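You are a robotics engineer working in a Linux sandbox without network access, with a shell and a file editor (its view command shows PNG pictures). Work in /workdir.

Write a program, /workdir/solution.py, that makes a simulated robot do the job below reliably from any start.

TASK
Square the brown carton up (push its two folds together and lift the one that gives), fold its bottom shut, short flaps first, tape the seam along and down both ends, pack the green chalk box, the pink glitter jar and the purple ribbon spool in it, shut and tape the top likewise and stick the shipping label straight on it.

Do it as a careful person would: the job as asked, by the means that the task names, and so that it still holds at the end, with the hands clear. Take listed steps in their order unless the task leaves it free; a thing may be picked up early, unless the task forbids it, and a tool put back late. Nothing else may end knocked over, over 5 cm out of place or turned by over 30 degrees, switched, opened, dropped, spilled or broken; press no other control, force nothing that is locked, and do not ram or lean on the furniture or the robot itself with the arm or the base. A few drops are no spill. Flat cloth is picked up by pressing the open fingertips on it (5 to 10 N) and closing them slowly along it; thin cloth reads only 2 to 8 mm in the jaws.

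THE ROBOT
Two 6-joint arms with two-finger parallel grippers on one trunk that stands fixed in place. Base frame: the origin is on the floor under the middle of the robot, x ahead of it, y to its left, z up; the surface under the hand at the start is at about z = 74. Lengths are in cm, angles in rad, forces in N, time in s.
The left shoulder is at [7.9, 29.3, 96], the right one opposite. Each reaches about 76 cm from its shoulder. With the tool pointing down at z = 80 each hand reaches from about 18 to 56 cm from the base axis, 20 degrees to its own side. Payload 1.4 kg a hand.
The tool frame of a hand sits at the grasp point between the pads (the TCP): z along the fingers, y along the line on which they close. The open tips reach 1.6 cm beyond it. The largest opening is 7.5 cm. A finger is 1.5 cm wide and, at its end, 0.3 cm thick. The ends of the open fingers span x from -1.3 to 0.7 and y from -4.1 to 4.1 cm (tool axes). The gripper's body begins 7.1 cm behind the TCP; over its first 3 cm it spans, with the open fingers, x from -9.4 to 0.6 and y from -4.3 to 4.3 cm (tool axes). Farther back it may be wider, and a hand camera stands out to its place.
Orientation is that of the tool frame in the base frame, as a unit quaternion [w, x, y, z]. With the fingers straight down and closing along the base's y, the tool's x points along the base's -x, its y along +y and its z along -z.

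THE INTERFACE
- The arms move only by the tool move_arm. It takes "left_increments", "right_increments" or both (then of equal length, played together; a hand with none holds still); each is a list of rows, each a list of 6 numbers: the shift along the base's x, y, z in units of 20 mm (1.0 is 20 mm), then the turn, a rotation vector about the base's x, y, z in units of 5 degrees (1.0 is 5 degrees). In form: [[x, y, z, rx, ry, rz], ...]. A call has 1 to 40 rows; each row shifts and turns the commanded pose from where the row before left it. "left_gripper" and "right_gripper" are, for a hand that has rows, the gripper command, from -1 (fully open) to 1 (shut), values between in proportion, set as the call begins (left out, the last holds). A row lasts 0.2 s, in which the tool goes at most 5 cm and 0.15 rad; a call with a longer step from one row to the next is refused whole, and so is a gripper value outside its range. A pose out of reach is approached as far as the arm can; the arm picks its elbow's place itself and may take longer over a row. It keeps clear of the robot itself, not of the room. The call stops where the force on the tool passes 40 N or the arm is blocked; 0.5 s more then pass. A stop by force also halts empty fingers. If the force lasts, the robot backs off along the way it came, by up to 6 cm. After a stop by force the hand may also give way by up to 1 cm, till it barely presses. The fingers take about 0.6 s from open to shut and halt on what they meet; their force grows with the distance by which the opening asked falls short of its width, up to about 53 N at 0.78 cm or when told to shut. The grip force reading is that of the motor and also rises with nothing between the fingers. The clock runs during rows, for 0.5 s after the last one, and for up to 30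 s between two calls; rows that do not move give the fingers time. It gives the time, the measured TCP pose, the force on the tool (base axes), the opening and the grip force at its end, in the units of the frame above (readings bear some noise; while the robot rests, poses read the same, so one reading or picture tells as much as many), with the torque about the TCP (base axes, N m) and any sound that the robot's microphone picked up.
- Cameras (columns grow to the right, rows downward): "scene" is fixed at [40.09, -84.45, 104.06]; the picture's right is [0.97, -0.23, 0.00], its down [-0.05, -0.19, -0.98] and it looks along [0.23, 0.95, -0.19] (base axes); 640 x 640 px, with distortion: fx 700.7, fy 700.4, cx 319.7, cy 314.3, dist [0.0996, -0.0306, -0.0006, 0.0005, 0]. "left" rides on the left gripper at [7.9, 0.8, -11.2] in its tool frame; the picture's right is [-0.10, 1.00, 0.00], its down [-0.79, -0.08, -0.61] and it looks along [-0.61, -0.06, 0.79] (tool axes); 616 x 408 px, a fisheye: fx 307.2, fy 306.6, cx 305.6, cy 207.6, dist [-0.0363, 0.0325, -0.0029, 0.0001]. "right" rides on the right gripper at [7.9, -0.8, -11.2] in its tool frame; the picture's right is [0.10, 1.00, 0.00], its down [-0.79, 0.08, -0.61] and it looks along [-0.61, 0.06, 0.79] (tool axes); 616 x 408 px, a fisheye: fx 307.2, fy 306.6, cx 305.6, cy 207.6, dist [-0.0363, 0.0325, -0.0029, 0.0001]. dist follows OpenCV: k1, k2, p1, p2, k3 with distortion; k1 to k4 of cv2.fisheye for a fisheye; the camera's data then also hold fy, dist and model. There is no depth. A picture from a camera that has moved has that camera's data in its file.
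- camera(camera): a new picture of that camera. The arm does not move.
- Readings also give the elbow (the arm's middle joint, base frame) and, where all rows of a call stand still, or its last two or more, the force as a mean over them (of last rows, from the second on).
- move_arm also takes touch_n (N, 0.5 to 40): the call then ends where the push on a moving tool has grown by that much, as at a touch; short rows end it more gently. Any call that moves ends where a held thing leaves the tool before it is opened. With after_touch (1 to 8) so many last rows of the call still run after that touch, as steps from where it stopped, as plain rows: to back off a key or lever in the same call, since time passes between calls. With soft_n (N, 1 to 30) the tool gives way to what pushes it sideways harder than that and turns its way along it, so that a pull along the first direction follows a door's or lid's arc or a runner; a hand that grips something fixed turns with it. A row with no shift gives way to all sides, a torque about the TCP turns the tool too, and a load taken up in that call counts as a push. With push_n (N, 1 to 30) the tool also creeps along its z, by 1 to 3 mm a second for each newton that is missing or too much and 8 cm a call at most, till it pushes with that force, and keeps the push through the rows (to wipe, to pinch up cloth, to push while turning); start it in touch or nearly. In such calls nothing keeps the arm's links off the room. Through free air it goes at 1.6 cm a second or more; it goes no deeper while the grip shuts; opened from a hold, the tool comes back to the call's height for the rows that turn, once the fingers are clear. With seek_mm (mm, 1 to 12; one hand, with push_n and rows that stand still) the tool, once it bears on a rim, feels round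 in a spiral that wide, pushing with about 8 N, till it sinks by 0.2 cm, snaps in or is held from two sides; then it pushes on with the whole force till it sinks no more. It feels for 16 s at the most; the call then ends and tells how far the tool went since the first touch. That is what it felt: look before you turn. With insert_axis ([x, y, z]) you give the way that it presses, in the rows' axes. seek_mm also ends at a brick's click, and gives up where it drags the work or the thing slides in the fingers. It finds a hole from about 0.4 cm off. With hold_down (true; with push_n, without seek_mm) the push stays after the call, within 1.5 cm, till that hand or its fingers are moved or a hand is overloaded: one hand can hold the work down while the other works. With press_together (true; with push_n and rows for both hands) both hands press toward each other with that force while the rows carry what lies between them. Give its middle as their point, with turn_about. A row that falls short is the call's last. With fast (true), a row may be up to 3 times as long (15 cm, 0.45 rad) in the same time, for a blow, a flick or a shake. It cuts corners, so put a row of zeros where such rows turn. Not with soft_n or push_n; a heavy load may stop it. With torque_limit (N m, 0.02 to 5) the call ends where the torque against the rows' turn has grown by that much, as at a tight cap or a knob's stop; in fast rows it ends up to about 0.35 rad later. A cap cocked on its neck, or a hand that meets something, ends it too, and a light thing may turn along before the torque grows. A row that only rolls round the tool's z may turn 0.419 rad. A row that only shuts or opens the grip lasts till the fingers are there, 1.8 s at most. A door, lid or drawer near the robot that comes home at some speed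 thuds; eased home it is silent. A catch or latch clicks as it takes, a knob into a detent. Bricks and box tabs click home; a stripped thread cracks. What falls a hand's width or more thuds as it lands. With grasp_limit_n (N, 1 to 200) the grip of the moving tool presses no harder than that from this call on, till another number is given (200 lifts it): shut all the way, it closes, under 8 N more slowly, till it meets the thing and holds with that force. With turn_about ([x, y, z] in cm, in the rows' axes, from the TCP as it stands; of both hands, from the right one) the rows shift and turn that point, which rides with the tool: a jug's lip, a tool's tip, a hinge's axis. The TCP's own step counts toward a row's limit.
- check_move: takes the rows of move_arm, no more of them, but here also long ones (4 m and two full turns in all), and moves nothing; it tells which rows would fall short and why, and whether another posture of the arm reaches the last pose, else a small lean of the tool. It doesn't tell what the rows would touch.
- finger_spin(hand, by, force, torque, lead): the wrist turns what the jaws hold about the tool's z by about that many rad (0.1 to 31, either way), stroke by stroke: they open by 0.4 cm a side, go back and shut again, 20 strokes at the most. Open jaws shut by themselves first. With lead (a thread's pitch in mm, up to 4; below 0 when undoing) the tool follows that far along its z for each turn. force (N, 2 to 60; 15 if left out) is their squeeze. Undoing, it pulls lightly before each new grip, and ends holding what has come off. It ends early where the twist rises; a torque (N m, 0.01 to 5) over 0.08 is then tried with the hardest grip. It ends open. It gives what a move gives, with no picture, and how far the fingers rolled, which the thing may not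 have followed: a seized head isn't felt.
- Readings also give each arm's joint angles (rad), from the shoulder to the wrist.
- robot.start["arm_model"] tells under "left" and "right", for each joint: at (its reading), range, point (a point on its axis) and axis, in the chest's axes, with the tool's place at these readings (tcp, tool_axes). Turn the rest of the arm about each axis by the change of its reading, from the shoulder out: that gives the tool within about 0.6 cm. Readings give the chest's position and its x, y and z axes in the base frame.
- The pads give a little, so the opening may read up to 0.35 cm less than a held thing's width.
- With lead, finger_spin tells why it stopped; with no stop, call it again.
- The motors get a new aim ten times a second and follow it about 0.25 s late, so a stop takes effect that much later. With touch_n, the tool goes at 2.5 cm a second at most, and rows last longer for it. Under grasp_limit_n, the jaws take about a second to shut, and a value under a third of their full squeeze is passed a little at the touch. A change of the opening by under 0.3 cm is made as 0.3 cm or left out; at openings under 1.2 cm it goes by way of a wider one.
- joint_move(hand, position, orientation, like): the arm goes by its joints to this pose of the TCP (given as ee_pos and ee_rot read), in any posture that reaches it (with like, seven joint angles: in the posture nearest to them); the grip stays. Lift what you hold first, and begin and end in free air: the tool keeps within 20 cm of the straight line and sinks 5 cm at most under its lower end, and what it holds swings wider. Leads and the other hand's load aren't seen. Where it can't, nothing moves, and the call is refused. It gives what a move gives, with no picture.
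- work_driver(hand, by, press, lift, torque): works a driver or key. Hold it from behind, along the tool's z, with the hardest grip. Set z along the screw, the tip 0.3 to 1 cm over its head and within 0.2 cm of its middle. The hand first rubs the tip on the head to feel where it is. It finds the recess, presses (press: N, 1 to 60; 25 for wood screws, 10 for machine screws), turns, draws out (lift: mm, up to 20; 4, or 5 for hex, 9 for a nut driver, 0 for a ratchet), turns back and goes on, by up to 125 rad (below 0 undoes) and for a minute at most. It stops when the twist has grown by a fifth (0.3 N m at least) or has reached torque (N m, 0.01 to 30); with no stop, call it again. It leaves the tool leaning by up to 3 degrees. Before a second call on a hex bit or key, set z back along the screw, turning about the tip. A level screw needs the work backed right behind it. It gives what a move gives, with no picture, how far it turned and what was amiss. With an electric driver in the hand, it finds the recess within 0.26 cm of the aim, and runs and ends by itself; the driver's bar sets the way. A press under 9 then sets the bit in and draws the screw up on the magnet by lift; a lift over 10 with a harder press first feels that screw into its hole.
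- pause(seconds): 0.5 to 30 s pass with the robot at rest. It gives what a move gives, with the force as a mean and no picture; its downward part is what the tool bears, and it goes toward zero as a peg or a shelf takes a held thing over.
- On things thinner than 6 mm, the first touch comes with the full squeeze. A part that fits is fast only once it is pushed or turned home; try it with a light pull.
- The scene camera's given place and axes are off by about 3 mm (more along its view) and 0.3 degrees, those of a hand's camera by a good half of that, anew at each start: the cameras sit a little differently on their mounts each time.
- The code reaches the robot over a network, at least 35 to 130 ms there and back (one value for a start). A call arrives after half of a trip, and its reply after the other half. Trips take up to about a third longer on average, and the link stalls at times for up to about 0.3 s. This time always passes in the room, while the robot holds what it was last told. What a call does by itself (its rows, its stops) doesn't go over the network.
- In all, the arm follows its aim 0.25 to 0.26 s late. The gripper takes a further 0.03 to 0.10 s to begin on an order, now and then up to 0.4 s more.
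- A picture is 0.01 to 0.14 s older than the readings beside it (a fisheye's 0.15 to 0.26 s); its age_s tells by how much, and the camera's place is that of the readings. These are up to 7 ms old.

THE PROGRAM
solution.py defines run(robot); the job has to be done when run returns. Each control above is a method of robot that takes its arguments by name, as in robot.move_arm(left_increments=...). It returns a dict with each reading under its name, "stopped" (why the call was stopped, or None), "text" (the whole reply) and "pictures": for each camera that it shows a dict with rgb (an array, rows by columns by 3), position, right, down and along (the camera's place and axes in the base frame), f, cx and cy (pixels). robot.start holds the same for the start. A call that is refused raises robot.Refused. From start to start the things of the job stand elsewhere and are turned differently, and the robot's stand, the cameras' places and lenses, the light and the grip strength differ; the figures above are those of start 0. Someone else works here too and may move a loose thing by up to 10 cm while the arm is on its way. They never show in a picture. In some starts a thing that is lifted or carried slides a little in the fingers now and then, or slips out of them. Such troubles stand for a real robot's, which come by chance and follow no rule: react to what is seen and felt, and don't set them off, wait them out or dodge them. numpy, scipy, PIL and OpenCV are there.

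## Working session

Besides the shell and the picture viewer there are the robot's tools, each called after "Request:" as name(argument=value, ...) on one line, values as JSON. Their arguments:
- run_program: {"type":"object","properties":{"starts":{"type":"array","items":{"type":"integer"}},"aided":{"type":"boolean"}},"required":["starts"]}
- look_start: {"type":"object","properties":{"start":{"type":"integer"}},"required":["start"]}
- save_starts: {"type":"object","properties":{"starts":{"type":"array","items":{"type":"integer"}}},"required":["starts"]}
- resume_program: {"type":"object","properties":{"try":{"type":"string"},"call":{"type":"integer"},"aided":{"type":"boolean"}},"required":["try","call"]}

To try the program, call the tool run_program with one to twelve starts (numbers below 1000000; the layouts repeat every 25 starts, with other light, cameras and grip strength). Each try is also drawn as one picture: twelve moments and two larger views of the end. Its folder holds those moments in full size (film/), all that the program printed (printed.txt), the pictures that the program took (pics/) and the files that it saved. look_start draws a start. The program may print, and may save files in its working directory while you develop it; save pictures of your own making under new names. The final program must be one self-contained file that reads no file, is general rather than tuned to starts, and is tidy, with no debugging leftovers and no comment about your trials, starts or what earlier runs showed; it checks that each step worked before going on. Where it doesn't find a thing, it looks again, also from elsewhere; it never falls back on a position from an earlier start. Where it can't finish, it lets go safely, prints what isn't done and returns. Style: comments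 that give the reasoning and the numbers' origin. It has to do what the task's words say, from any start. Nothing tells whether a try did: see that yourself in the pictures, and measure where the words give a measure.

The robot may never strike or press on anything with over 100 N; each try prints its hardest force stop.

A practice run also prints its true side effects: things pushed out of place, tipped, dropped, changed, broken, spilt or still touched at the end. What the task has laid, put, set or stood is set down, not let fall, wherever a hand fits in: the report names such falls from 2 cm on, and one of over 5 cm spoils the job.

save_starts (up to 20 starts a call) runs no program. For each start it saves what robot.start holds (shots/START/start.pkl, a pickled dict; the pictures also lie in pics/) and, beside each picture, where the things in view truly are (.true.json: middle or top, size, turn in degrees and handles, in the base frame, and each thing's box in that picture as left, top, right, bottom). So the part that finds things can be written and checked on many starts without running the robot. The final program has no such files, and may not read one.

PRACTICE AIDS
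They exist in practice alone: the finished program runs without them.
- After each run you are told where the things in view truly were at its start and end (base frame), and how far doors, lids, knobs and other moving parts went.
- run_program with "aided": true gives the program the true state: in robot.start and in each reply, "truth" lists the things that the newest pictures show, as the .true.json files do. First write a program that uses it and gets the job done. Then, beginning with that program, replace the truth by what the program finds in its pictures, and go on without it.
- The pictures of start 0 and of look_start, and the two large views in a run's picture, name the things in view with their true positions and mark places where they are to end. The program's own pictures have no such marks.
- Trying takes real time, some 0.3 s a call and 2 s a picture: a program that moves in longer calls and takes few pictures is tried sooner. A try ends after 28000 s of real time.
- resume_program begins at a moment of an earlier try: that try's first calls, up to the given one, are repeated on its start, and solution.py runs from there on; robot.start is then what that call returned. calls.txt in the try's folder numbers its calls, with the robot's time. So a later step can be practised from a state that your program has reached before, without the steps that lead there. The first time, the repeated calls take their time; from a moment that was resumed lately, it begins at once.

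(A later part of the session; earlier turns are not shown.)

Request:
run_program(starts=[250,251,252,253,254,255,256,257,258,259,260,261])

```text
start 250: the program ran to its end; ended at 1353 s after 688 calls; force stops 0; side effects: none; picture: runs/145_start250/film.png
truly, at the start (base frame, cm): green chalk box middle [38.4, 12.1, 75.2], turned -21.0 degrees; brown carton inside top [55.8, -5.4, 81.3], turned -179.0 degrees; pink glitter jar middle [42.3, 25.2, 75.8], turned -174.0 degrees; purple ribbon spool middle [49.7, 12.1, 75.4], turned 71.0 degrees; shipping label middle [58.8, 17.5, 81.5], turned -90.0 degrees; brown carton right wall middle [38.9, -10.3, 74.4], turned to 2.0 degrees (shut 90.0, open 0.0); brown carton right top flap middle [39.1, -18.5, 74.4], turned to -0.0 degrees (shut 90.0, open 0.0); brown carton back wall middle [41.9, -10.2, 75.1], turned to 178.0 degrees (shut 90.0, open 0.0); brown carton back top flap middle [42.1, -18.8, 75.1], turned to 0.0 degrees (shut 90.0, open 0.0); brown carton right bottom flap middle [38.7, -2.0, 74.4], turned to -0.0 degrees (shut 90.0, open 0.0); brown carton back bottom flap middle [41.7, -1.6, 75.1], turned to 0.0 degrees (shut 90.0, open 0.0); brown carton front top flap middle [56.1, -18.5, 74.2], turned to 0.0 degrees (shut 90.0, open 0.0); brown carton front bottom flap middle [55.7, -1.2, 74.2], turned to 0.0 degrees (shut 90.0, open 0.0); brown carton left wall middle [58.9, -9.8, 74.8], turned to 2.0 degrees (shut 90.0, open 0.0); brown carton left top flap middle [59.1, -18.0, 74.8], turned to 0.0 degrees (shut 90.0, open 0.0); brown carton left bottom flap middle [58.7, -1.5, 74.8], turned to 0.0 degrees (shut 90.0, open 0.0)
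truly, at the end (base frame, cm): brown carton middle [53.7, -14.4, 79.2], turned -47.0 degrees; shipping label middle [46.1, -21.4, 84.5], turned -138.0 degrees; blue tape gun middle [51.5, -50.1, 76.9], turned 11.0 degrees; brown carton back wall middle [43.3, -24.3, 79.2], turned to 90.8 degrees (shut 90.0, open 0.0); brown carton back top flap middle [45.9, -21.9, 84.3], turned to 90.1 degrees (shut 90.0, open 0.0); brown carton right wall middle [55.5, -26.8, 79.2], turned to 89.2 degrees (shut 90.0, open 0.0)
truly, parts that move: brown carton right wall turns from 90 (shut) to 0 (open) degrees: 2 at the start, 2 to 92.3 on the way, 89.2 at the end; brown carton right top flap turns from 90 (shut) to 0 (open) degrees: -0 at the start, -0.1 to 142.8 on the way, 89.9 at the end; brown carton back wall turns from 90 (shut) to 0 (open) degrees: 178 at the start, 45 to 178 on the way, 90.8 at the end; brown carton back top flap turns from 90 (shut) to 0 (open) degrees: 0 at the start, -1.7 to 90.3 on the way, 90.1 at the end; brown carton right bottom flap turns from 90 (shut) to 0 (open) degrees: -0 at the start, -0.2 to 144.2 on the way, 89.7 at the end; brown carton back bottom flap turns from 90 (shut) to 0 (open) degrees: 0 at the start, -12.4 to 90.3 on the way, 90 at the end; brown carton front top flap turns from 90 (shut) to 0 (open) degrees: 0 at the start, -0.1 to 90.3 on the way, 90.2 at the end; brown carton front bottom flap turns from 90 (shut) to 0 (open) degrees: 0 at the start, -1.9 to 90.3 on the way, 90 at the end
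The carton is packed, taped and labelled.

start 251: the program ran to its end; ended at 1347 s after 690 calls; force stops 0; side effects: none; picture: runs/145_start251/film.png
truly, at the start (base frame, cm): brown carton middle [47.9, -21.1, 74.2], turned 11.0 degrees; green chalk box middle [39.3, -4.0, 75.2], turned 11.0 degrees; brown carton inside top [48.8, -25.5, 81.3], turned 11.0 degrees; pink glitter jar middle [45.7, 5.6, 75.8], turned -141.0 degrees; purple ribbon spool middle [58.4, 2.0, 75.4], turned 102.0 degrees; shipping label middle [65.2, 20.3, 81.5], turned -55.0 degrees; brown carton left wall middle [45.0, -21.7, 74.8], turned to 2.0 degrees (shut 90.0, open 0.0); brown carton left top flap middle [43.4, -13.6, 74.8], turned to 0.0 degrees (shut 90.0, open 0.0); brown carton left bottom flap middle [46.5, -29.8, 74.8], turned to 0.0 degrees (shut 90.0, open 0.0); brown carton front top flap middle [46.3, -12.6, 74.2], turned to 0.0 degrees (shut 90.0, open 0.0); brown carton front bottom flap middle [49.6, -29.6, 74.2], turned to 0.0 degrees (shut 90.0, open 0.0); brown carton back wall middle [61.7, -18.5, 75.1], turned to 178.0 degrees (shut 90.0, open 0.0); brown carton back top flap middle [60.1, -10.0, 75.1], turned to 0.0 degrees (shut 90.0, open 0.0); brown carton back bottom flap middle [63.3, -27.0, 75.1], turned to 0.0 degrees (shut 90.0, open 0.0); blue tape gun middle [57.7, -40.3, 76.9], turned 12.0 degrees; brown carton right top flap middle [63.1, -9.8, 74.4], turned to -0.0 degrees (shut 90.0, open 0.0)
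truly, at the end (base frame, cm): brown carton middle [55.5, -9.9, 79.2], turned -45.0 degrees; shipping label middle [47.9, -17.4, 84.5], turned -136.0 degrees; blue tape gun middle [57.5, -40.3, 76.9], turned 13.0 degrees; brown carton back wall middle [45.3, -20.0, 79.2], turned to 90.1 degrees (shut 90.0, open 0.0); brown carton back top flap middle [47.8, -17.5, 84.3], turned to 90.2 degrees (shut 90.0, open 0.0); brown carton right top flap middle [55.1, -19.7, 83.9], turned to 89.9 degrees (shut 90.0, open 0.0)
truly, parts that move: brown carton left wall turns from 90 (shut) to 0 (open) degrees: 2 at the start, 2 to 135 on the way, 89.9 at the end; brown carton left top flap turns from 90 (shut) to 0 (open) degrees: 0 at the start, 0 to 145.1 on the way, 89.9 at the end; brown carton left bottom flap turns from 90 (shut) to 0 (open) degrees: 0 at the start, 0 to 145.1 on the way, 89.7 at the end; brown carton front top flap turns from 90 (shut) to 0 (open) degrees: 0 at the start, -0.1 to 90.3 on the way, 90.3 at the end; brown carton front bottom flap turns from 90 (shut) to 0 (open) degrees: 0 at the start, -3.2 to 90.3 on the way, 90 at the end; brown carton back wall turns from 90 (shut) to 0 (open) degrees: 178 at the start, 45 to 178 on the way, 90.1 at the end; brown carton back top flap turns from 90 (shut) to 0 (open) degrees: 0 at the start, -1.6 to 90.4 on the way, 90.2 at the end; brown carton back bottom flap turns from 90 (shut) to 0 (open) degrees: 0 at the start, -13.1 to 90.3 on the way, 90 at the end
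The carton is packed, taped and labelled.

start 252: the program ran to its end; ended at 1328 s after 671 calls; force stops 0; side effects: none; picture: runs/145_start252/film.png
truly, at the start (base frame, cm): brown carton middle [49.3, -11.9, 74.2], turned -75.0 degrees; green chalk box middle [66.6, 2.2, 75.2], turned -16.0 degrees; brown carton inside top [45.0, -13.0, 81.3], turned -75.0 degrees; pink glitter jar middle [49.8, 10.0, 75.8], turned 68.0 degrees; purple ribbon spool middle [52.7, 22.7, 75.4], turned -170.0 degrees; shipping label middle [67.0, 14.9, 81.5], turned -87.0 degrees; brown carton left bottom flap middle [40.6, -11.1, 74.8], turned to 0.0 degrees (shut 90.0, open 0.0); brown carton front bottom flap middle [41.0, -14.1, 74.2], turned to 0.0 degrees (shut 90.0, open 0.0); brown carton back bottom flap middle [44.7, -27.6, 75.1], turned to 0.0 degrees (shut 90.0, open 0.0); brown carton left wall middle [48.5, -8.9, 74.8], turned to 2.0 degrees (shut 90.0, open 0.0); brown carton right bottom flap middle [45.9, -30.4, 74.4], turned to -0.0 degrees (shut 90.0, open 0.0); brown carton back wall middle [53.0, -25.3, 75.1], turned to 178.0 degrees (shut 90.0, open 0.0); brown carton right wall middle [53.8, -28.3, 74.4], turned to 2.0 degrees (shut 90.0, open 0.0); brown carton left top flap middle [56.5, -6.8, 74.8], turned to 0.0 degrees (shut 90.0, open 0.0); brown carton front top flap middle [57.7, -9.6, 74.2], turned to 0.0 degrees (shut 90.0, open 0.0); brown carton back top flap middle [61.4, -23.1, 75.1], turned to 0.0 degrees (shut 90.0, open 0.0)
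truly, at the end (base frame, cm): brown carton middle [56.0, -9.7, 79.2], turned -46.0 degrees; shipping label middle [48.6, -17.0, 84.5], turned -136.0 degrees; brown carton back wall middle [45.9, -19.9, 79.2], turned to 92.0 degrees (shut 90.0, open 0.0); brown carton back top flap middle [48.5, -17.5, 84.3], turned to 90.1 degrees (shut 90.0, open 0.0)
truly, parts that move: brown carton left bottom flap turns from 90 (shut) to 0 (open) degrees: 0 at the start, 0 to 147.2 on the way, 89.7 at the end; brown carton front bottom flap turns from 90 (shut) to 0 (open) degrees: 0 at the start, -1.5 to 90.3 on the way, 90 at the end; brown carton back bottom flap turns from 90 (shut) to 0 (open) degrees: 0 at the start, -14.2 to 90 on the way, 90 at the end; brown carton left wall turns from 90 (shut) to 0 (open) degrees: 2 at the start, 2 to 135 on the way, 88 at the end; brown carton right bottom flap turns from 90 (shut) to 0 (open) degrees: -0 at the start, -0 to 146.2 on the way, 89.7 at the end; brown carton back wall turns from 90 (shut) to 0 (open) degrees: 178 at the start, 45 to 178 on the way, 92 at the end; brown carton right wall turns from 90 (shut) to 0 (open) degrees: 2 at the start, 2 to 135 on the way, 88 at the end; brown carton left top flap turns from 90 (shut) to 0 (open) degrees: 0 at the start, 0 to 147.2 on the way, 89.8 at the end
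The carton is packed, taped and labelled.

start 253: the program ran to its end; ended at 1299 s after 642 calls; force stops 0; side effects: none; picture: runs/145_start253/film.png
truly, at the start (base frame, cm): brown carton middle [41.6, -13.3, 74.2], turned -56.0 degrees; green chalk box middle [45.4, 30.8, 75.2], turned 19.0 degrees; brown carton inside top [37.9, -15.9, 81.3], turned -56.0 degrees; pink glitter jar middle [52.0, 6.7, 75.8], turned -33.0 degrees; purple ribbon spool middle [39.3, 5.1, 75.4], turned -56.0 degrees; shipping label middle [60.6, 17.9, 81.5], turned -83.0 degrees; brown carton left bottom flap middle [33.1, -15.5, 74.8], turned to 0.0 degrees (shut 90.0, open 0.0); brown carton front bottom flap middle [34.5, -18.2, 74.2], turned to 0.0 degrees (shut 90.0, open 0.0); brown carton left wall middle [39.9, -10.9, 74.8], turned to 2.0 degrees (shut 90.0, open 0.0); brown carton back bottom flap middle [42.4, -29.8, 75.1], turned to 0.0 degrees (shut 90.0, open 0.0); brown carton back wall middle [49.5, -24.9, 75.1], turned to 178.0 degrees (shut 90.0, open 0.0); brown carton left top flap middle [46.7, -6.2, 74.8], turned to 0.0 degrees (shut 90.0, open 0.0); brown carton front top flap middle [48.7, -8.5, 74.2], turned to 0.0 degrees (shut 90.0, open 0.0); brown carton back top flap middle [56.6, -20.0, 75.1], turned to 0.0 degrees (shut 90.0, open 0.0); label feeder middle [63.9, 18.4, 77.7], turned -83.0 degrees; blue tape gun middle [54.7, -49.9, 76.9], turned 30.0 degrees
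truly, at the end (base frame, cm): brown carton middle [53.7, -8.2, 79.2], turned -42.0 degrees; shipping label middle [46.9, -15.8, 84.5], turned -132.0 degrees; blue tape gun middle [53.9, -50.3, 76.9], turned 30.0 degrees; brown carton back wall middle [44.1, -18.9, 79.2], turned to 90.5 degrees (shut 90.0, open 0.0); brown carton back top flap middle [46.5, -16.3, 84.3], turned to 90.1 degrees (shut 90.0, open 0.0)
truly, parts that move: brown carton left bottom flap turns from 90 (shut) to 0 (open) degrees: 0 at the start, 0 to 147.1 on the way, 89.7 at the end; brown carton front bottom flap turns from 90 (shut) to 0 (open) degrees: 0 at the start, -1.5 to 90.3 on the way, 90 at the end; brown carton left wall turns from 90 (shut) to 0 (open) degrees: 2 at the start, 2 to 135 on the way, 89.5 at the end; brown carton back bottom flap turns from 90 (shut) to 0 (open) degrees: 0 at the start, -12.8 to 90.3 on the way, 90 at the end; brown carton back wall turns from 90 (shut) to 0 (open) degrees: 178 at the start, 45 to 178 on the way, 90.5 at the end; brown carton left top flap turns from 90 (shut) to 0 (open) degrees: 0 at the start, 0 to 146.6 on the way, 89.9 at the end; brown carton front top flap turns from 90 (shut) to 0 (open) degrees: 0 at the start, 0 to 90.3 on the way, 90.2 at the end; brown carton back top flap turns from 90 (shut) to 0 (open) degrees: 0 at the start, -1.3 to 90.4 on the way, 90.1 at the end
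The carton is packed, taped and labelled.

start 254: the program ran to its end; ended at 1346 s after 695 calls; force stops 0; side effects: none; picture: runs/145_start254/film.png
truly, at the start (base frame, cm): brown carton middle [44.4, -12.4, 74.2], turned -110.0 degrees; green chalk box middle [51.5, 4.0, 75.2], turned -89.0 degrees; brown carton inside top [40.2, -10.9, 81.3], turned -110.0 degrees; pink glitter jar middle [28.8, 22.2, 75.8], turned 65.0 degrees; purple ribbon spool middle [59.9, 6.8, 75.4], turned -165.0 degrees; shipping label middle [53.8, 17.5, 81.5], turned -90.0 degrees; brown carton back bottom flap middle [31.5, -22.7, 75.1], turned to 0.0 degrees (shut 90.0, open 0.0); brown carton left bottom flap middle [37.6, -6.8, 74.8], turned to 0.0 degrees (shut 90.0, open 0.0); brown carton front bottom flap middle [36.2, -9.5, 74.2], turned to 0.0 degrees (shut 90.0, open 0.0); brown carton right bottom flap middle [30.9, -25.7, 74.4], turned to -0.0 degrees (shut 90.0, open 0.0); brown carton back wall middle [39.6, -25.6, 75.1], turned to 178.0 degrees (shut 90.0, open 0.0); brown carton left wall middle [45.4, -9.6, 74.8], turned to 2.0 degrees (shut 90.0, open 0.0); label feeder middle [57.1, 17.5, 77.7], turned -90.0 degrees; brown carton back top flap middle [47.8, -28.5, 75.1], turned to 0.0 degrees (shut 90.0, open 0.0); brown carton left top flap middle [53.1, -12.4, 74.8], turned to 0.0 degrees (shut 90.0, open 0.0); brown carton front top flap middle [52.5, -15.3, 74.2], turned to 0.0 degrees (shut 90.0, open 0.0)
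truly, at the end (base frame, cm): brown carton middle [54.3, -9.9, 79.2], turned -48.0 degrees; shipping label middle [46.6, -17.0, 84.5], turned -140.0 degrees; blue tape gun middle [46.9, -49.8, 76.9], turned 11.0 degrees; brown carton back wall middle [43.8, -19.8, 79.2], turned to 91.0 degrees (shut 90.0, open 0.0); brown carton back top flap middle [46.4, -17.4, 84.3], turned to 90.1 degrees (shut 90.0, open 0.0)
truly, parts that move: brown carton back bottom flap turns from 90 (shut) to 0 (open) degrees: 0 at the start, -15.2 to 90.3 on the way, 90 at the end; brown carton left bottom flap turns from 90 (shut) to 0 (open) degrees: 0 at the start, 0 to 147.4 on the way, 89.7 at the end; brown carton front bottom flap turns from 90 (shut) to 0 (open) degrees: 0 at the start, -1.5 to 90.3 on the way, 90 at the end; brown carton right bottom flap turns from 90 (shut) to 0 (open) degrees: -0 at the start, -0 to 144.7 on the way, 89.7 at the end; brown carton back wall turns from 90 (shut) to 0 (open) degrees: 178 at the start, 45 to 178 on the way, 91 at the end; brown carton left wall turns from 90 (shut) to 0 (open) degrees: 2 at the start, 2 to 135 on the way, 89 at the end; brown carton back top flap turns from 90 (shut) to 0 (open) degrees: 0 at the start, -1.4 to 90.3 on the way, 90.1 at the end; brown carton left top flap turns from 90 (shut) to 0 (open) degrees: 0 at the start, 0 to 146.7 on the way, 89.8 at the end
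The carton is packed, taped and labelled.

start 255: the program ran to its end; ended at 1423 s after 707 calls; force stops 0; side effects: none; picture: runs/145_start255/film.png
truly, at the start (base frame, cm): brown carton middle [47.5, -24.0, 74.2], turned -59.0 degrees; green chalk box middle [44.2, 6.1, 75.2], turned -108.0 degrees; brown carton inside top [43.7, -26.3, 81.3], turned -59.0 degrees; pink glitter jar middle [60.5, 11.6, 75.8], turned -144.0 degrees; purple ribbon spool middle [59.3, -3.6, 75.4], turned -135.0 degrees; shipping label middle [70.4, 0.3, 81.5], turned -68.0 degrees; brown carton left bottom flap middle [38.9, -25.7, 74.8], turned to 0.0 degrees (shut 90.0, open 0.0); brown carton front bottom flap middle [40.1, -28.4, 74.2], turned to 0.0 degrees (shut 90.0, open 0.0); brown carton left wall middle [46.0, -21.4, 74.8], turned to 2.0 degrees (shut 90.0, open 0.0); brown carton left top flap middle [53.0, -17.2, 74.8], turned to 0.0 degrees (shut 90.0, open 0.0); brown carton front top flap middle [54.9, -19.6, 74.2], turned to 0.0 degrees (shut 90.0, open 0.0); brown carton back bottom flap middle [47.3, -40.4, 75.1], turned to 0.0 degrees (shut 90.0, open 0.0); brown carton back wall middle [54.7, -36.0, 75.1], turned to 178.0 degrees (shut 90.0, open 0.0); brown carton right bottom flap middle [49.2, -42.8, 74.4], turned to -0.0 degrees (shut 90.0, open 0.0); brown carton right wall middle [56.3, -38.6, 74.4], turned to 2.0 degrees (shut 90.0, open 0.0); brown carton back top flap middle [62.1, -31.6, 75.1], turned to 0.0 degrees (shut 90.0, open 0.0)
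truly, at the end (base frame, cm): brown carton middle [56.2, -12.9, 79.2], turned -45.0 degrees; shipping label middle [48.3, -20.1, 84.5], turned -136.0 degrees; brown carton back wall middle [46.2, -23.2, 79.2], turned to 90.8 degrees (shut 90.0, open 0.0); blue tape gun middle [59.1, -59.1, 76.9], turned 24.0 degrees; brown carton back top flap middle [48.7, -20.7, 84.3], turned to 90.1 degrees (shut 90.0, open 0.0); brown carton right top flap middle [55.8, -22.8, 83.9], turned to 89.9 degrees (shut 90.0, open 0.0)
truly, parts that move: brown carton left bottom flap turns from 90 (shut) to 0 (open) degrees: 0 at the start, 0 to 145.8 on the way, 89.7 at the end; brown carton front bottom flap turns from 90 (shut) to 0 (open) degrees: 0 at the start, -1.6 to 90.3 on the way, 90 at the end; brown carton left wall turns from 90 (shut) to 0 (open) degrees: 2 at the start, 2 to 135 on the way, 89.2 at the end; brown carton left top flap turns from 90 (shut) to 0 (open) degrees: 0 at the start, 0 to 145.5 on the way, 89.9 at the end; brown carton front top flap turns from 90 (shut) to 0 (open) degrees: 0 at the start, 0 to 90.3 on the way, 90.3 at the end; brown carton back bottom flap turns from 90 (shut) to 0 (open) degrees: 0 at the start, -18.8 to 90.3 on the way, 90 at the end; brown carton back wall turns from 90 (shut) to 0 (open) degrees: 178 at the start, 45 to 178 on the way, 90.8 at the end; brown carton right bottom flap turns from 90 (shut) to 0 (open) degrees: -0 at the start, -0 to 144.3 on the way, 89.7 at the end
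The carton is packed, taped and labelled.

start 256: the program ran to its end; ended at 1390 s after 716 calls; force stops 0; side effects: none; picture: runs/145_start256/film.png
truly, at the start (base frame, cm): brown carton middle [46.2, -15.0, 74.2], turned -60.0 degrees; green chalk box middle [31.3, 0.6, 75.2], turned -85.0 degrees; brown carton inside top [42.4, -17.3, 81.3], turned -60.0 degrees; pink glitter jar middle [44.8, 2.6, 75.8], turned -121.0 degrees; purple ribbon spool middle [38.6, 14.2, 75.4], turned -69.0 degrees; shipping label middle [48.5, 21.2, 81.5], turned -107.0 degrees; brown carton left bottom flap middle [37.6, -16.6, 74.8], turned to 0.0 degrees (shut 90.0, open 0.0); brown carton front bottom flap middle [38.8, -19.4, 74.2], turned to 0.0 degrees (shut 90.0, open 0.0); brown carton left wall middle [44.7, -12.4, 74.8], turned to 2.0 degrees (shut 90.0, open 0.0); brown carton back bottom flap middle [45.9, -31.4, 75.1], turned to 0.0 degrees (shut 90.0, open 0.0); brown carton right bottom flap middle [47.8, -33.8, 74.4], turned to -0.0 degrees (shut 90.0, open 0.0); label feeder middle [51.7, 20.2, 77.7], turned -107.0 degrees; brown carton back wall middle [53.3, -27.1, 75.1], turned to 178.0 degrees (shut 90.0, open 0.0); brown carton left top flap middle [51.8, -8.2, 74.8], turned to 0.0 degrees (shut 90.0, open 0.0); brown carton right wall middle [54.9, -29.7, 74.4], turned to 2.0 degrees (shut 90.0, open 0.0); brown carton front top flap middle [53.7, -10.6, 74.2], turned to 0.0 degrees (shut 90.0, open 0.0)
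truly, at the end (base frame, cm): brown carton middle [54.3, -8.7, 79.2], turned -45.0 degrees; shipping label middle [46.9, -15.9, 84.5], turned -134.0 degrees; blue tape gun middle [49.5, -50.8, 76.9], turned 24.0 degrees; brown carton back wall middle [44.4, -19.2, 79.2], turned to 91.6 degrees (shut 90.0, open 0.0); brown carton back top flap middle [46.9, -16.7, 84.3], turned to 90.1 degrees (shut 90.0, open 0.0)
truly, parts that move: brown carton left bottom flap turns from 90 (shut) to 0 (open) degrees: 0 at the start, 0 to 148.3 on the way, 89.7 at the end; brown carton front bottom flap turns from 90 (shut) to 0 (open) degrees: 0 at the start, -1.8 to 90.3 on the way, 90 at the end; brown carton left wall turns from 90 (shut) to 0 (open) degrees: 2 at the start, 2 to 135 on the way, 88.4 at the end; brown carton back bottom flap turns from 90 (shut) to 0 (open) degrees: 0 at the start, -12.8 to 90.3 on the way, 90 at the end; brown carton right bottom flap turns from 90 (shut) to 0 (open) degrees: -0 at the start, -0 to 147.2 on the way, 89.7 at the end; brown carton back wall turns from 90 (shut) to 0 (open) degrees: 178 at the start, 45 to 178 on the way, 91.6 at the end; brown carton left top flap turns from 90 (shut) to 0 (open) degrees: 0 at the start, 0 to 146.7 on the way, 89.8 at the end; brown carton right wall turns from 90 (shut) to 0 (open) degrees: 2 at the start, 2 to 135 on the way, 88.4 at the end
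The carton is packed, taped and labelled.

start 257: the program ran to its end; ended at 1408 s after 709 calls; force stops 0; side effects: none; picture: runs/145_start257/film.png
truly, at the start (base frame, cm): brown carton middle [48.0, -12.6, 74.2], turned -67.0 degrees; green chalk box middle [42.2, 16.0, 75.2], turned 45.0 degrees; brown carton inside top [43.9, -14.3, 81.3], turned -67.0 degrees; pink glitter jar middle [42.6, 3.4, 75.8], turned 72.0 degrees; purple ribbon spool middle [55.1, 34.9, 75.4], turned -176.0 degrees; shipping label middle [62.6, 18.6, 81.5], turned -54.0 degrees; brown carton left bottom flap middle [39.3, -13.0, 74.8], turned to 0.0 degrees (shut 90.0, open 0.0); brown carton front bottom flap middle [40.1, -15.9, 74.2], turned to 0.0 degrees (shut 90.0, open 0.0); brown carton left wall middle [46.9, -9.8, 74.8], turned to 2.0 degrees (shut 90.0, open 0.0); brown carton back bottom flap middle [45.4, -28.9, 75.1], turned to 0.0 degrees (shut 90.0, open 0.0); brown carton right bottom flap middle [47.0, -31.5, 74.4], turned to -0.0 degrees (shut 90.0, open 0.0); brown carton back wall middle [53.4, -25.5, 75.1], turned to 178.0 degrees (shut 90.0, open 0.0); brown carton left top flap middle [54.5, -6.7, 74.8], turned to 0.0 degrees (shut 90.0, open 0.0); brown carton front top flap middle [56.0, -9.3, 74.2], turned to 0.0 degrees (shut 90.0, open 0.0); brown carton right wall middle [54.6, -28.3, 74.4], turned to 2.0 degrees (shut 90.0, open 0.0); brown carton back top flap middle [61.4, -22.2, 75.1], turned to 0.0 degrees (shut 90.0, open 0.0)
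truly, at the end (base frame, cm): brown carton middle [56.0, -9.5, 79.2], turned -44.0 degrees; shipping label middle [48.9, -17.5, 84.5], turned -135.0 degrees; brown carton back wall middle [46.4, -20.3, 79.2], turned to 92.7 degrees (shut 90.0, open 0.0); brown carton back top flap middle [48.9, -17.8, 84.3], turned to 90.2 degrees (shut 90.0, open 0.0)
truly, parts that move: brown carton left bottom flap turns from 90 (shut) to 0 (open) degrees: 0 at the start, 0 to 146.7 on the way, 89.7 at the end; brown carton front bottom flap turns from 90 (shut) to 0 (open) degrees: 0 at the start, -2.1 to 90.3 on the way, 90 at the end; brown carton left wall turns from 90 (shut) to 0 (open) degrees: 2 at the start, 2 to 134.9 on the way, 87.3 at the end; brown carton back bottom flap turns from 90 (shut) to 0 (open) degrees: 0 at the start, -12.8 to 90.3 on the way, 90 at the end; brown carton right bottom flap turns from 90 (shut) to 0 (open) degrees: -0 at the start, -0.1 to 149.1 on the way, 89.7 at the end; brown carton back wall turns from 90 (shut) to 0 (open) degrees: 178 at the start, 45.1 to 178 on the way, 92.7 at the end; brown carton left top flap turns from 90 (shut) to 0 (open) degrees: 0 at the start, 0 to 146.4 on the way, 89.9 at the end; brown carton front top flap turns from 90 (shut) to 0 (open) degrees: 0 at the start, 0 to 90.3 on the way, 90.2 at the end
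The carton is packed, taped and labelled.

start 258: the program ran to its end; ended at 1267 s after 636 calls; force stops 0; side effects: none; picture: runs/145_start258/film.png
truly, at the start (base frame, cm): brown carton middle [47.0, -15.0, 74.2], turned -90.0 degrees; green chalk box middle [43.2, 24.5, 75.2], turned 86.0 degrees; brown carton inside top [42.5, -15.0, 81.3], turned -90.0 degrees; pink glitter jar middle [36.2, 15.4, 75.8], turned -156.0 degrees; purple ribbon spool middle [64.9, 1.5, 75.4], turned -24.0 degrees; shipping label middle [58.8, 12.5, 81.5], turned -90.0 degrees; brown carton left bottom flap middle [38.8, -12.0, 74.8], turned to 0.0 degrees (shut 90.0, open 0.0); brown carton front bottom flap middle [38.4, -15.0, 74.2], turned to 0.0 degrees (shut 90.0, open 0.0); brown carton back bottom flap middle [38.4, -29.0, 75.1], turned to 0.0 degrees (shut 90.0, open 0.0); brown carton left wall middle [47.0, -12.0, 74.8], turned to 2.0 degrees (shut 90.0, open 0.0); brown carton right bottom flap middle [38.8, -32.0, 74.4], turned to -0.0 degrees (shut 90.0, open 0.0); brown carton back wall middle [47.0, -29.0, 75.1], turned to 178.0 degrees (shut 90.0, open 0.0); brown carton right wall middle [47.0, -32.0, 74.4], turned to 2.0 degrees (shut 90.0, open 0.0); brown carton left top flap middle [55.2, -12.0, 74.8], turned to 0.0 degrees (shut 90.0, open 0.0); label feeder middle [62.1, 12.5, 77.7], turned -90.0 degrees; brown carton front top flap middle [55.6, -15.0, 74.2], turned to 0.0 degrees (shut 90.0, open 0.0)
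truly, at the end (base frame, cm): brown carton middle [53.4, -8.5, 79.2], turned -43.0 degrees; shipping label middle [46.2, -16.3, 84.5], turned -134.0 degrees; blue tape gun middle [51.0, -55.1, 76.9], turned 11.0 degrees; brown carton back wall middle [43.7, -19.1, 79.2], turned to 91.0 degrees (shut 90.0, open 0.0); brown carton back top flap middle [46.2, -16.5, 84.3], turned to 90.1 degrees (shut 90.0, open 0.0)
truly, parts that move: brown carton left bottom flap turns from 90 (shut) to 0 (open) degrees: 0 at the start, 0 to 146.5 on the way, 89.7 at the end; brown carton front bottom flap turns from 90 (shut) to 0 (open) degrees: 0 at the start, -1.5 to 90.3 on the way, 90 at the end; brown carton back bottom flap turns from 90 (shut) to 0 (open) degrees: 0 at the start, -18.9 to 90.3 on the way, 90 at the end; brown carton left wall turns from 90 (shut) to 0 (open) degrees: 2 at the start, 2 to 135 on the way, 89 at the end; brown carton right bottom flap turns from 90 (shut) to 0 (open) degrees: -0 at the start, -0 to 143 on the way, 89.7 at the end; brown carton back wall turns from 90 (shut) to 0 (open) degrees: 178 at the start, 45 to 178 on the way, 91 at the end; brown carton right wall turns from 90 (shut) to 0 (open) degrees: 2 at the start, 2 to 135 on the way, 89 at the end; brown carton left top flap turns from 90 (shut) to 0 (open) degrees: 0 at the start, 0 to 146 on the way, 89.9 at the end
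The carton is packed, taped and labelled.

start 259: the program ran to its end; ended at 1320 s after 683 calls; force stops 0; side effects: none; picture: runs/145_start259/film.png
truly, at the start (base frame, cm): brown carton middle [50.5, -19.1, 74.2], turned -76.0 degrees; green chalk box middle [48.4, -1.4, 75.2], turned -62.0 degrees; brown carton inside top [46.2, -20.2, 81.3], turned -76.0 degrees; pink glitter jar middle [51.3, 19.7, 75.8], turned 153.0 degrees; purple ribbon spool middle [51.3, 10.7, 75.4], turned 125.0 degrees; shipping label middle [69.1, 12.0, 81.5], turned -67.0 degrees; brown carton left bottom flap middle [41.8, -18.2, 74.8], turned to 0.0 degrees (shut 90.0, open 0.0); brown carton front bottom flap middle [42.1, -21.2, 74.2], turned to 0.0 degrees (shut 90.0, open 0.0); brown carton left wall middle [49.8, -16.2, 74.8], turned to 2.0 degrees (shut 90.0, open 0.0); brown carton back bottom flap middle [45.6, -34.8, 75.1], turned to 0.0 degrees (shut 90.0, open 0.0); brown carton right bottom flap middle [46.7, -37.6, 74.4], turned to -0.0 degrees (shut 90.0, open 0.0); brown carton back wall middle [53.9, -32.7, 75.1], turned to 178.0 degrees (shut 90.0, open 0.0); brown carton left top flap middle [57.8, -14.2, 74.8], turned to 0.0 degrees (shut 90.0, open 0.0); brown carton front top flap middle [58.9, -17.0, 74.2], turned to 0.0 degrees (shut 90.0, open 0.0); brown carton right wall middle [54.7, -35.6, 74.4], turned to 2.0 degrees (shut 90.0, open 0.0); brown carton back top flap middle [62.3, -30.5, 75.1], turned to 0.0 degrees (shut 90.0, open 0.0)
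truly, at the end (base frame, cm): brown carton middle [54.9, -9.8, 79.2], turned -42.0 degrees; shipping label middle [47.8, -17.9, 84.5], turned -130.0 degrees; brown carton back wall middle [45.4, -20.6, 79.2], turned to 90.3 degrees (shut 90.0, open 0.0); brown carton back top flap middle [47.8, -17.9, 84.3], turned to 90.1 degrees (shut 90.0, open 0.0)
truly, parts that move: brown carton left bottom flap turns from 90 (shut) to 0 (open) degrees: 0 at the start, 0 to 144.9 on the way, 89.7 at the end; brown carton front bottom flap turns from 90 (shut) to 0 (open) degrees: 0 at the start, -1.5 to 90.3 on the way, 90 at the end; brown carton left wall turns from 90 (shut) to 0 (open) degrees: 2 at the start, 2 to 134.7 on the way, 89.7 at the end; brown carton back bottom flap turns from 90 (shut) to 0 (open) degrees: 0 at the start, -12.1 to 90.3 on the way, 90 at the end; brown carton right bottom flap turns from 90 (shut) to 0 (open) degrees: -0 at the start, -0 to 136 on the way, 89.7 at the end; brown carton back wall turns from 90 (shut) to 0 (open) degrees: 178 at the start, 45.3 to 178 on the way, 90.3 at the end; brown carton left top flap turns from 90 (shut) to 0 (open) degrees: 0 at the start, 0 to 146 on the way, 89.9 at the end; brown carton front top flap turns from 90 (shut) to 0 (open) degrees: 0 at the start, 0 to 90.3 on the way, 90.2 at the end
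The carton is packed, taped and labelled.

start 260: the program ran to its end; ended at 1304 s after 657 calls; force stops 0; side effects: none; picture: runs/145_start260/film.png
truly, at the start (base frame, cm): brown carton middle [49.2, -19.2, 74.2], turned -106.0 degrees; green chalk box middle [48.7, 8.8, 75.2], turned -13.0 degrees; brown carton inside top [44.9, -18.0, 81.3], turned -106.0 degrees; pink glitter jar middle [35.9, 12.8, 75.8], turned 70.0 degrees; purple ribbon spool middle [43.0, 20.8, 75.4], turned 109.0 degrees; shipping label middle [61.8, 13.7, 81.5], turned -65.0 degrees; brown carton left bottom flap middle [42.1, -14.0, 74.8], turned to 0.0 degrees (shut 90.0, open 0.0); brown carton front bottom flap middle [40.9, -16.8, 74.2], turned to 0.0 degrees (shut 90.0, open 0.0); brown carton back bottom flap middle [37.1, -30.3, 75.1], turned to 0.0 degrees (shut 90.0, open 0.0); brown carton left wall middle [50.1, -16.3, 74.8], turned to 2.0 degrees (shut 90.0, open 0.0); brown carton right bottom flap middle [36.6, -33.3, 74.4], turned to -0.0 degrees (shut 90.0, open 0.0); brown carton back wall middle [45.4, -32.6, 75.1], turned to 178.0 degrees (shut 90.0, open 0.0); brown carton left top flap middle [58.0, -18.6, 74.8], turned to 0.0 degrees (shut 90.0, open 0.0); brown carton front top flap middle [57.5, -21.6, 74.2], turned to 0.0 degrees (shut 90.0, open 0.0); brown carton back top flap middle [53.7, -35.0, 75.1], turned to 0.0 degrees (shut 90.0, open 0.0)
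truly, at the end (base frame, cm): brown carton middle [52.4, -9.1, 79.2], turned -48.0 degrees; shipping label middle [44.6, -16.8, 84.5], turned -139.0 degrees; blue tape gun middle [51.9, -58.0, 76.9], turned 25.0 degrees; brown carton back wall middle [42.0, -18.9, 79.2], turned to 91.2 degrees (shut 90.0, open 0.0); brown carton back top flap middle [44.6, -16.6, 84.3], turned to 90.2 degrees (shut 90.0, open 0.0); brown carton right top flap middle [51.6, -19.0, 83.9], turned to 89.9 degrees (shut 90.0, open 0.0); brown carton right wall middle [54.0, -21.6, 79.2], turned to 88.8 degrees (shut 90.0, open 0.0)
truly, parts that move: brown carton left bottom flap turns from 90 (shut) to 0 (open) degrees: 0 at the start, 0 to 147.6 on the way, 89.7 at the end; brown carton front bottom flap turns from 90 (shut) to 0 (open) degrees: 0 at the start, -1.8 to 90.3 on the way, 90 at the end; brown carton back bottom flap turns from 90 (shut) to 0 (open) degrees: 0 at the start, -13.8 to 90.3 on the way, 90 at the end; brown carton left wall turns from 90 (shut) to 0 (open) degrees: 2 at the start, 2 to 135 on the way, 88.8 at the end; brown carton right bottom flap turns from 90 (shut) to 0 (open) degrees: -0 at the start, -0 to 143.3 on the way, 89.7 at the end; brown carton back wall turns from 90 (shut) to 0 (open) degrees: 178 at the start, 45 to 178 on the way, 91.2 at the end; brown carton left top flap turns from 90 (shut) to 0 (open) degrees: 0 at the start, 0 to 146.8 on the way, 89.9 at the end; brown carton front top flap turns from 90 (shut) to 0 (open) degrees: 0 at the start, 0 to 90.3 on the way, 90.2 at the end
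Could not tape its bottom: stopped in row 7 (right hand): the held thing left the tool; the commanded pose is now the measured one
The carton is packed, taped and labelled.

start 261: the program ran to its end; ended at 1487 s after 740 calls; force stops 0; side effects: none; picture: runs/145_start261/film.png
truly, at the start (base frame, cm): brown carton middle [51.3, -29.6, 74.2], turned -106.0 degrees; green chalk box middle [47.2, 1.6, 75.2], turned 97.0 degrees; brown carton inside top [47.0, -28.4, 81.3], turned -106.0 degrees; pink glitter jar middle [37.7, -6.1, 75.8], turned -144.0 degrees; purple ribbon spool middle [56.2, 16.0, 75.4], turned -109.0 degrees; shipping label middle [63.7, -2.5, 81.5], turned -122.0 degrees; brown carton left bottom flap middle [44.2, -24.4, 74.8], turned to 0.0 degrees (shut 90.0, open 0.0); brown carton front bottom flap middle [43.0, -27.2, 74.2], turned to 0.0 degrees (shut 90.0, open 0.0); brown carton back bottom flap middle [39.1, -40.6, 75.1], turned to 0.0 degrees (shut 90.0, open 0.0); brown carton left wall middle [52.2, -26.7, 74.8], turned to 2.0 degrees (shut 90.0, open 0.0); brown carton right bottom flap middle [38.7, -43.6, 74.4], turned to -0.0 degrees (shut 90.0, open 0.0); brown carton back wall middle [47.4, -43.0, 75.1], turned to 178.0 degrees (shut 90.0, open 0.0); brown carton left top flap middle [60.1, -29.0, 74.8], turned to 0.0 degrees (shut 90.0, open 0.0); brown carton front top flap middle [59.6, -32.0, 74.2], turned to 0.0 degrees (shut 90.0, open 0.0); brown carton back top flap middle [55.7, -45.4, 75.1], turned to 0.0 degrees (shut 90.0, open 0.0)
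truly, at the end (base frame, cm): brown carton middle [56.9, -10.5, 79.2], turned -46.0 degrees; shipping label middle [49.9, -18.3, 84.5], turned -137.0 degrees; brown carton back wall middle [46.9, -20.9, 79.2], turned to 91.9 degrees (shut 90.0, open 0.0); blue tape gun middle [62.3, -60.4, 76.9], turned 37.0 degrees; brown carton back top flap middle [49.5, -18.4, 84.3], turned to 90.1 degrees (shut 90.0, open 0.0)
truly, parts that move: brown carton left bottom flap turns from 90 (shut) to 0 (open) degrees: 0 at the start, 0 to 147 on the way, 89.7 at the end; brown carton front bottom flap turns from 90 (shut) to 0 (open) degrees: 0 at the start, -1.5 to 90.3 on the way, 90 at the end; brown carton back bottom flap turns from 90 (shut) to 0 (open) degrees: 0 at the start, -19.2 to 90.3 on the way, 90 at the end; brown carton left wall turns from 90 (shut) to 0 (open) degrees: 2 at the start, 2 to 135 on the way, 88.1 at the end; brown carton right bottom flap turns from 90 (shut) to 0 (open) degrees: -0 at the start, -0 to 147.5 on the way, 89.7 at the end; brown carton back wall turns from 90 (shut) to 0 (open) degrees: 178 at the start, 45 to 178 on the way, 91.9 at the end; brown carton left top flap turns from 90 (shut) to 0 (open) degrees: 0 at the start, 0 to 143.8 on the way, 89.8 at the end; brown carton front top flap turns from 90 (shut) to 0 (open) degrees: 0 at the start, -0.2 to 89.9 on the way, 89.8 at the end
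Could not make room: stopped in row 5 (left hand): the held thing left the tool; the commanded pose is now the measured one
Could not pack it: the chalk box is out of reach
The carton is packed, taped and labelled.
```

```bash
cd /workdir
cmp solution.py final_145.py && echo same; cat tools/verify.py; cat tools/tails.py
```

```text
same
# usage: verify.py RUN start:x,y,yaw ...  (x,y = label's true end place, yaw = carton's true yaw)
exec(open('/workdir/tools/dev.py').read())
def load(f):
    pic=json.load(open(f)); pic['rgb']=cv2.imread(f[:-4]+'png')[...,::-1].copy(); return View(pic)
def crop(v,p,half=17,size=250):
    a=unit(p-v.pose.p); r=unit(np.cross(a,Z)) if abs(a[2])<0.98 else X; u=np.cross(r,a)
    return gamma(ortho(v,Pose(p,np.column_stack([r,u,-a])),(-half,half),(-half,half),s=size/2/half,step=0)[:size,:size],0.8)
rows=[]
for a in sys.argv[2:]:
    s,rest=a.split(':'); x,y,yaw=map(float,rest.split(','))
    top=flat(x,y,yaw+180,84.5)@Pose((0,0,0)); top=top+(-3.6*unit(vec(-1,-1,0)))
    fs=sorted(glob.glob(f'/workdir/runs/{sys.argv[1]}_start{s}/pics/*.json'))
    V=[load(f) for f in fs[-26:]]
    def inside(v,p):
        px=v.project(p)[0]; return (p-v.pose.p)@v.pose.R[:,2]>0 and 60<px[0]<v.rgb.shape[1]-60 and 30<px[1]<(230 if v.fisheye else 600)
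    ims=[]
    for p,n,vs in ((top(vec(-10.3,0,-4)),-top.R[:,0],V),(top(vec(10.3,0,-4)),top.R[:,0],V),(top.p,Z,V[-12:])):
        c=[v for v in vs if inside(v,p)] or vs
        v=max(c,key=lambda v:unit(v.pose.p-p)@n); ims.append(crop(v,p,13))
    # the last picture into the open carton
    V=[load(f) for f in fs[-75:-30] if 'scene' not in f]
    cv2.putText(ims[0],s,(3,15),0,0.6,(255,255,0),2); rows+=ims
save(grid(rows,6))
# usage: tails.py RUN start:x,y,yaw ... : head-on views of both end walls, from the last pictures
exec(open('/workdir/tools/dev.py').read())
def load(f):
    pic=json.load(open(f)); pic['rgb']=cv2.imread(f[:-4]+'png')[...,::-1].copy(); return View(pic)
rows=[]
for a in sys.argv[2:]:
    s,rest=a.split(':'); x,y,yaw=map(float,rest.split(','))
    top=flat(x,y,yaw+180,84.5); top=top@Pose((0,-3.6,0))
    fs=sorted(glob.glob(f'/workdir/runs/{sys.argv[1]}_start{s}/pics/*.json'))
    V=[load(f) for f in fs[-14:]]
    L=top@Pose((10.35,0,0),np.column_stack([Y,Z,X])); R=top@Pose((-10.35,0,0),np.column_stack([-Y,Z,-X]))
    def inside(v,p):
        px=v.project(p)[0]; return (p-v.pose.p)@v.pose.R[:,2]>0 and 40<px[0]<v.rgb.shape[1]-40 and 10<px[1]<(250 if v.fisheye else 600)
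    ims=[]
    for F in (R,L):
        p=F(vec(0,-5,0)); c=[v for v in V if inside(v,p)] or V
        v=max(c,key=lambda v:unit(v.pose.p-p)@F.R[:,2])
        ims.append(gamma(ortho(v,F,(-10,10),(-15,5),s=12.5,step=0)[:250,:250],0.8))
    cv2.putText(ims[0],s,(3,15),0,0.6,(255,255,0),2); rows+=ims
save(grid(rows,6))
```

```bash
cd /workdir; A="250:46.1,-21.4,-47 251:47.9,-17.4,-45 252:48.6,-17.0,-46 253:46.9,-15.8,-42 254:46.6,-17.0,-48 255:48.3,-20.1,-45 256:46.9,-15.9,-45 257:48.9,-17.5,-44 258:46.2,-16.3,-43 259:47.8,-17.9,-42 260:44.6,-16.8,-48 261:49.9,-18.3,-46"; rm -f view/a.png view/b.png; python3 tools/verify.py 145 $A; mv view/a.png view/b.png; python3 tools/tails.py 145 $A; ls view
```

```text
a.png
b.png
```

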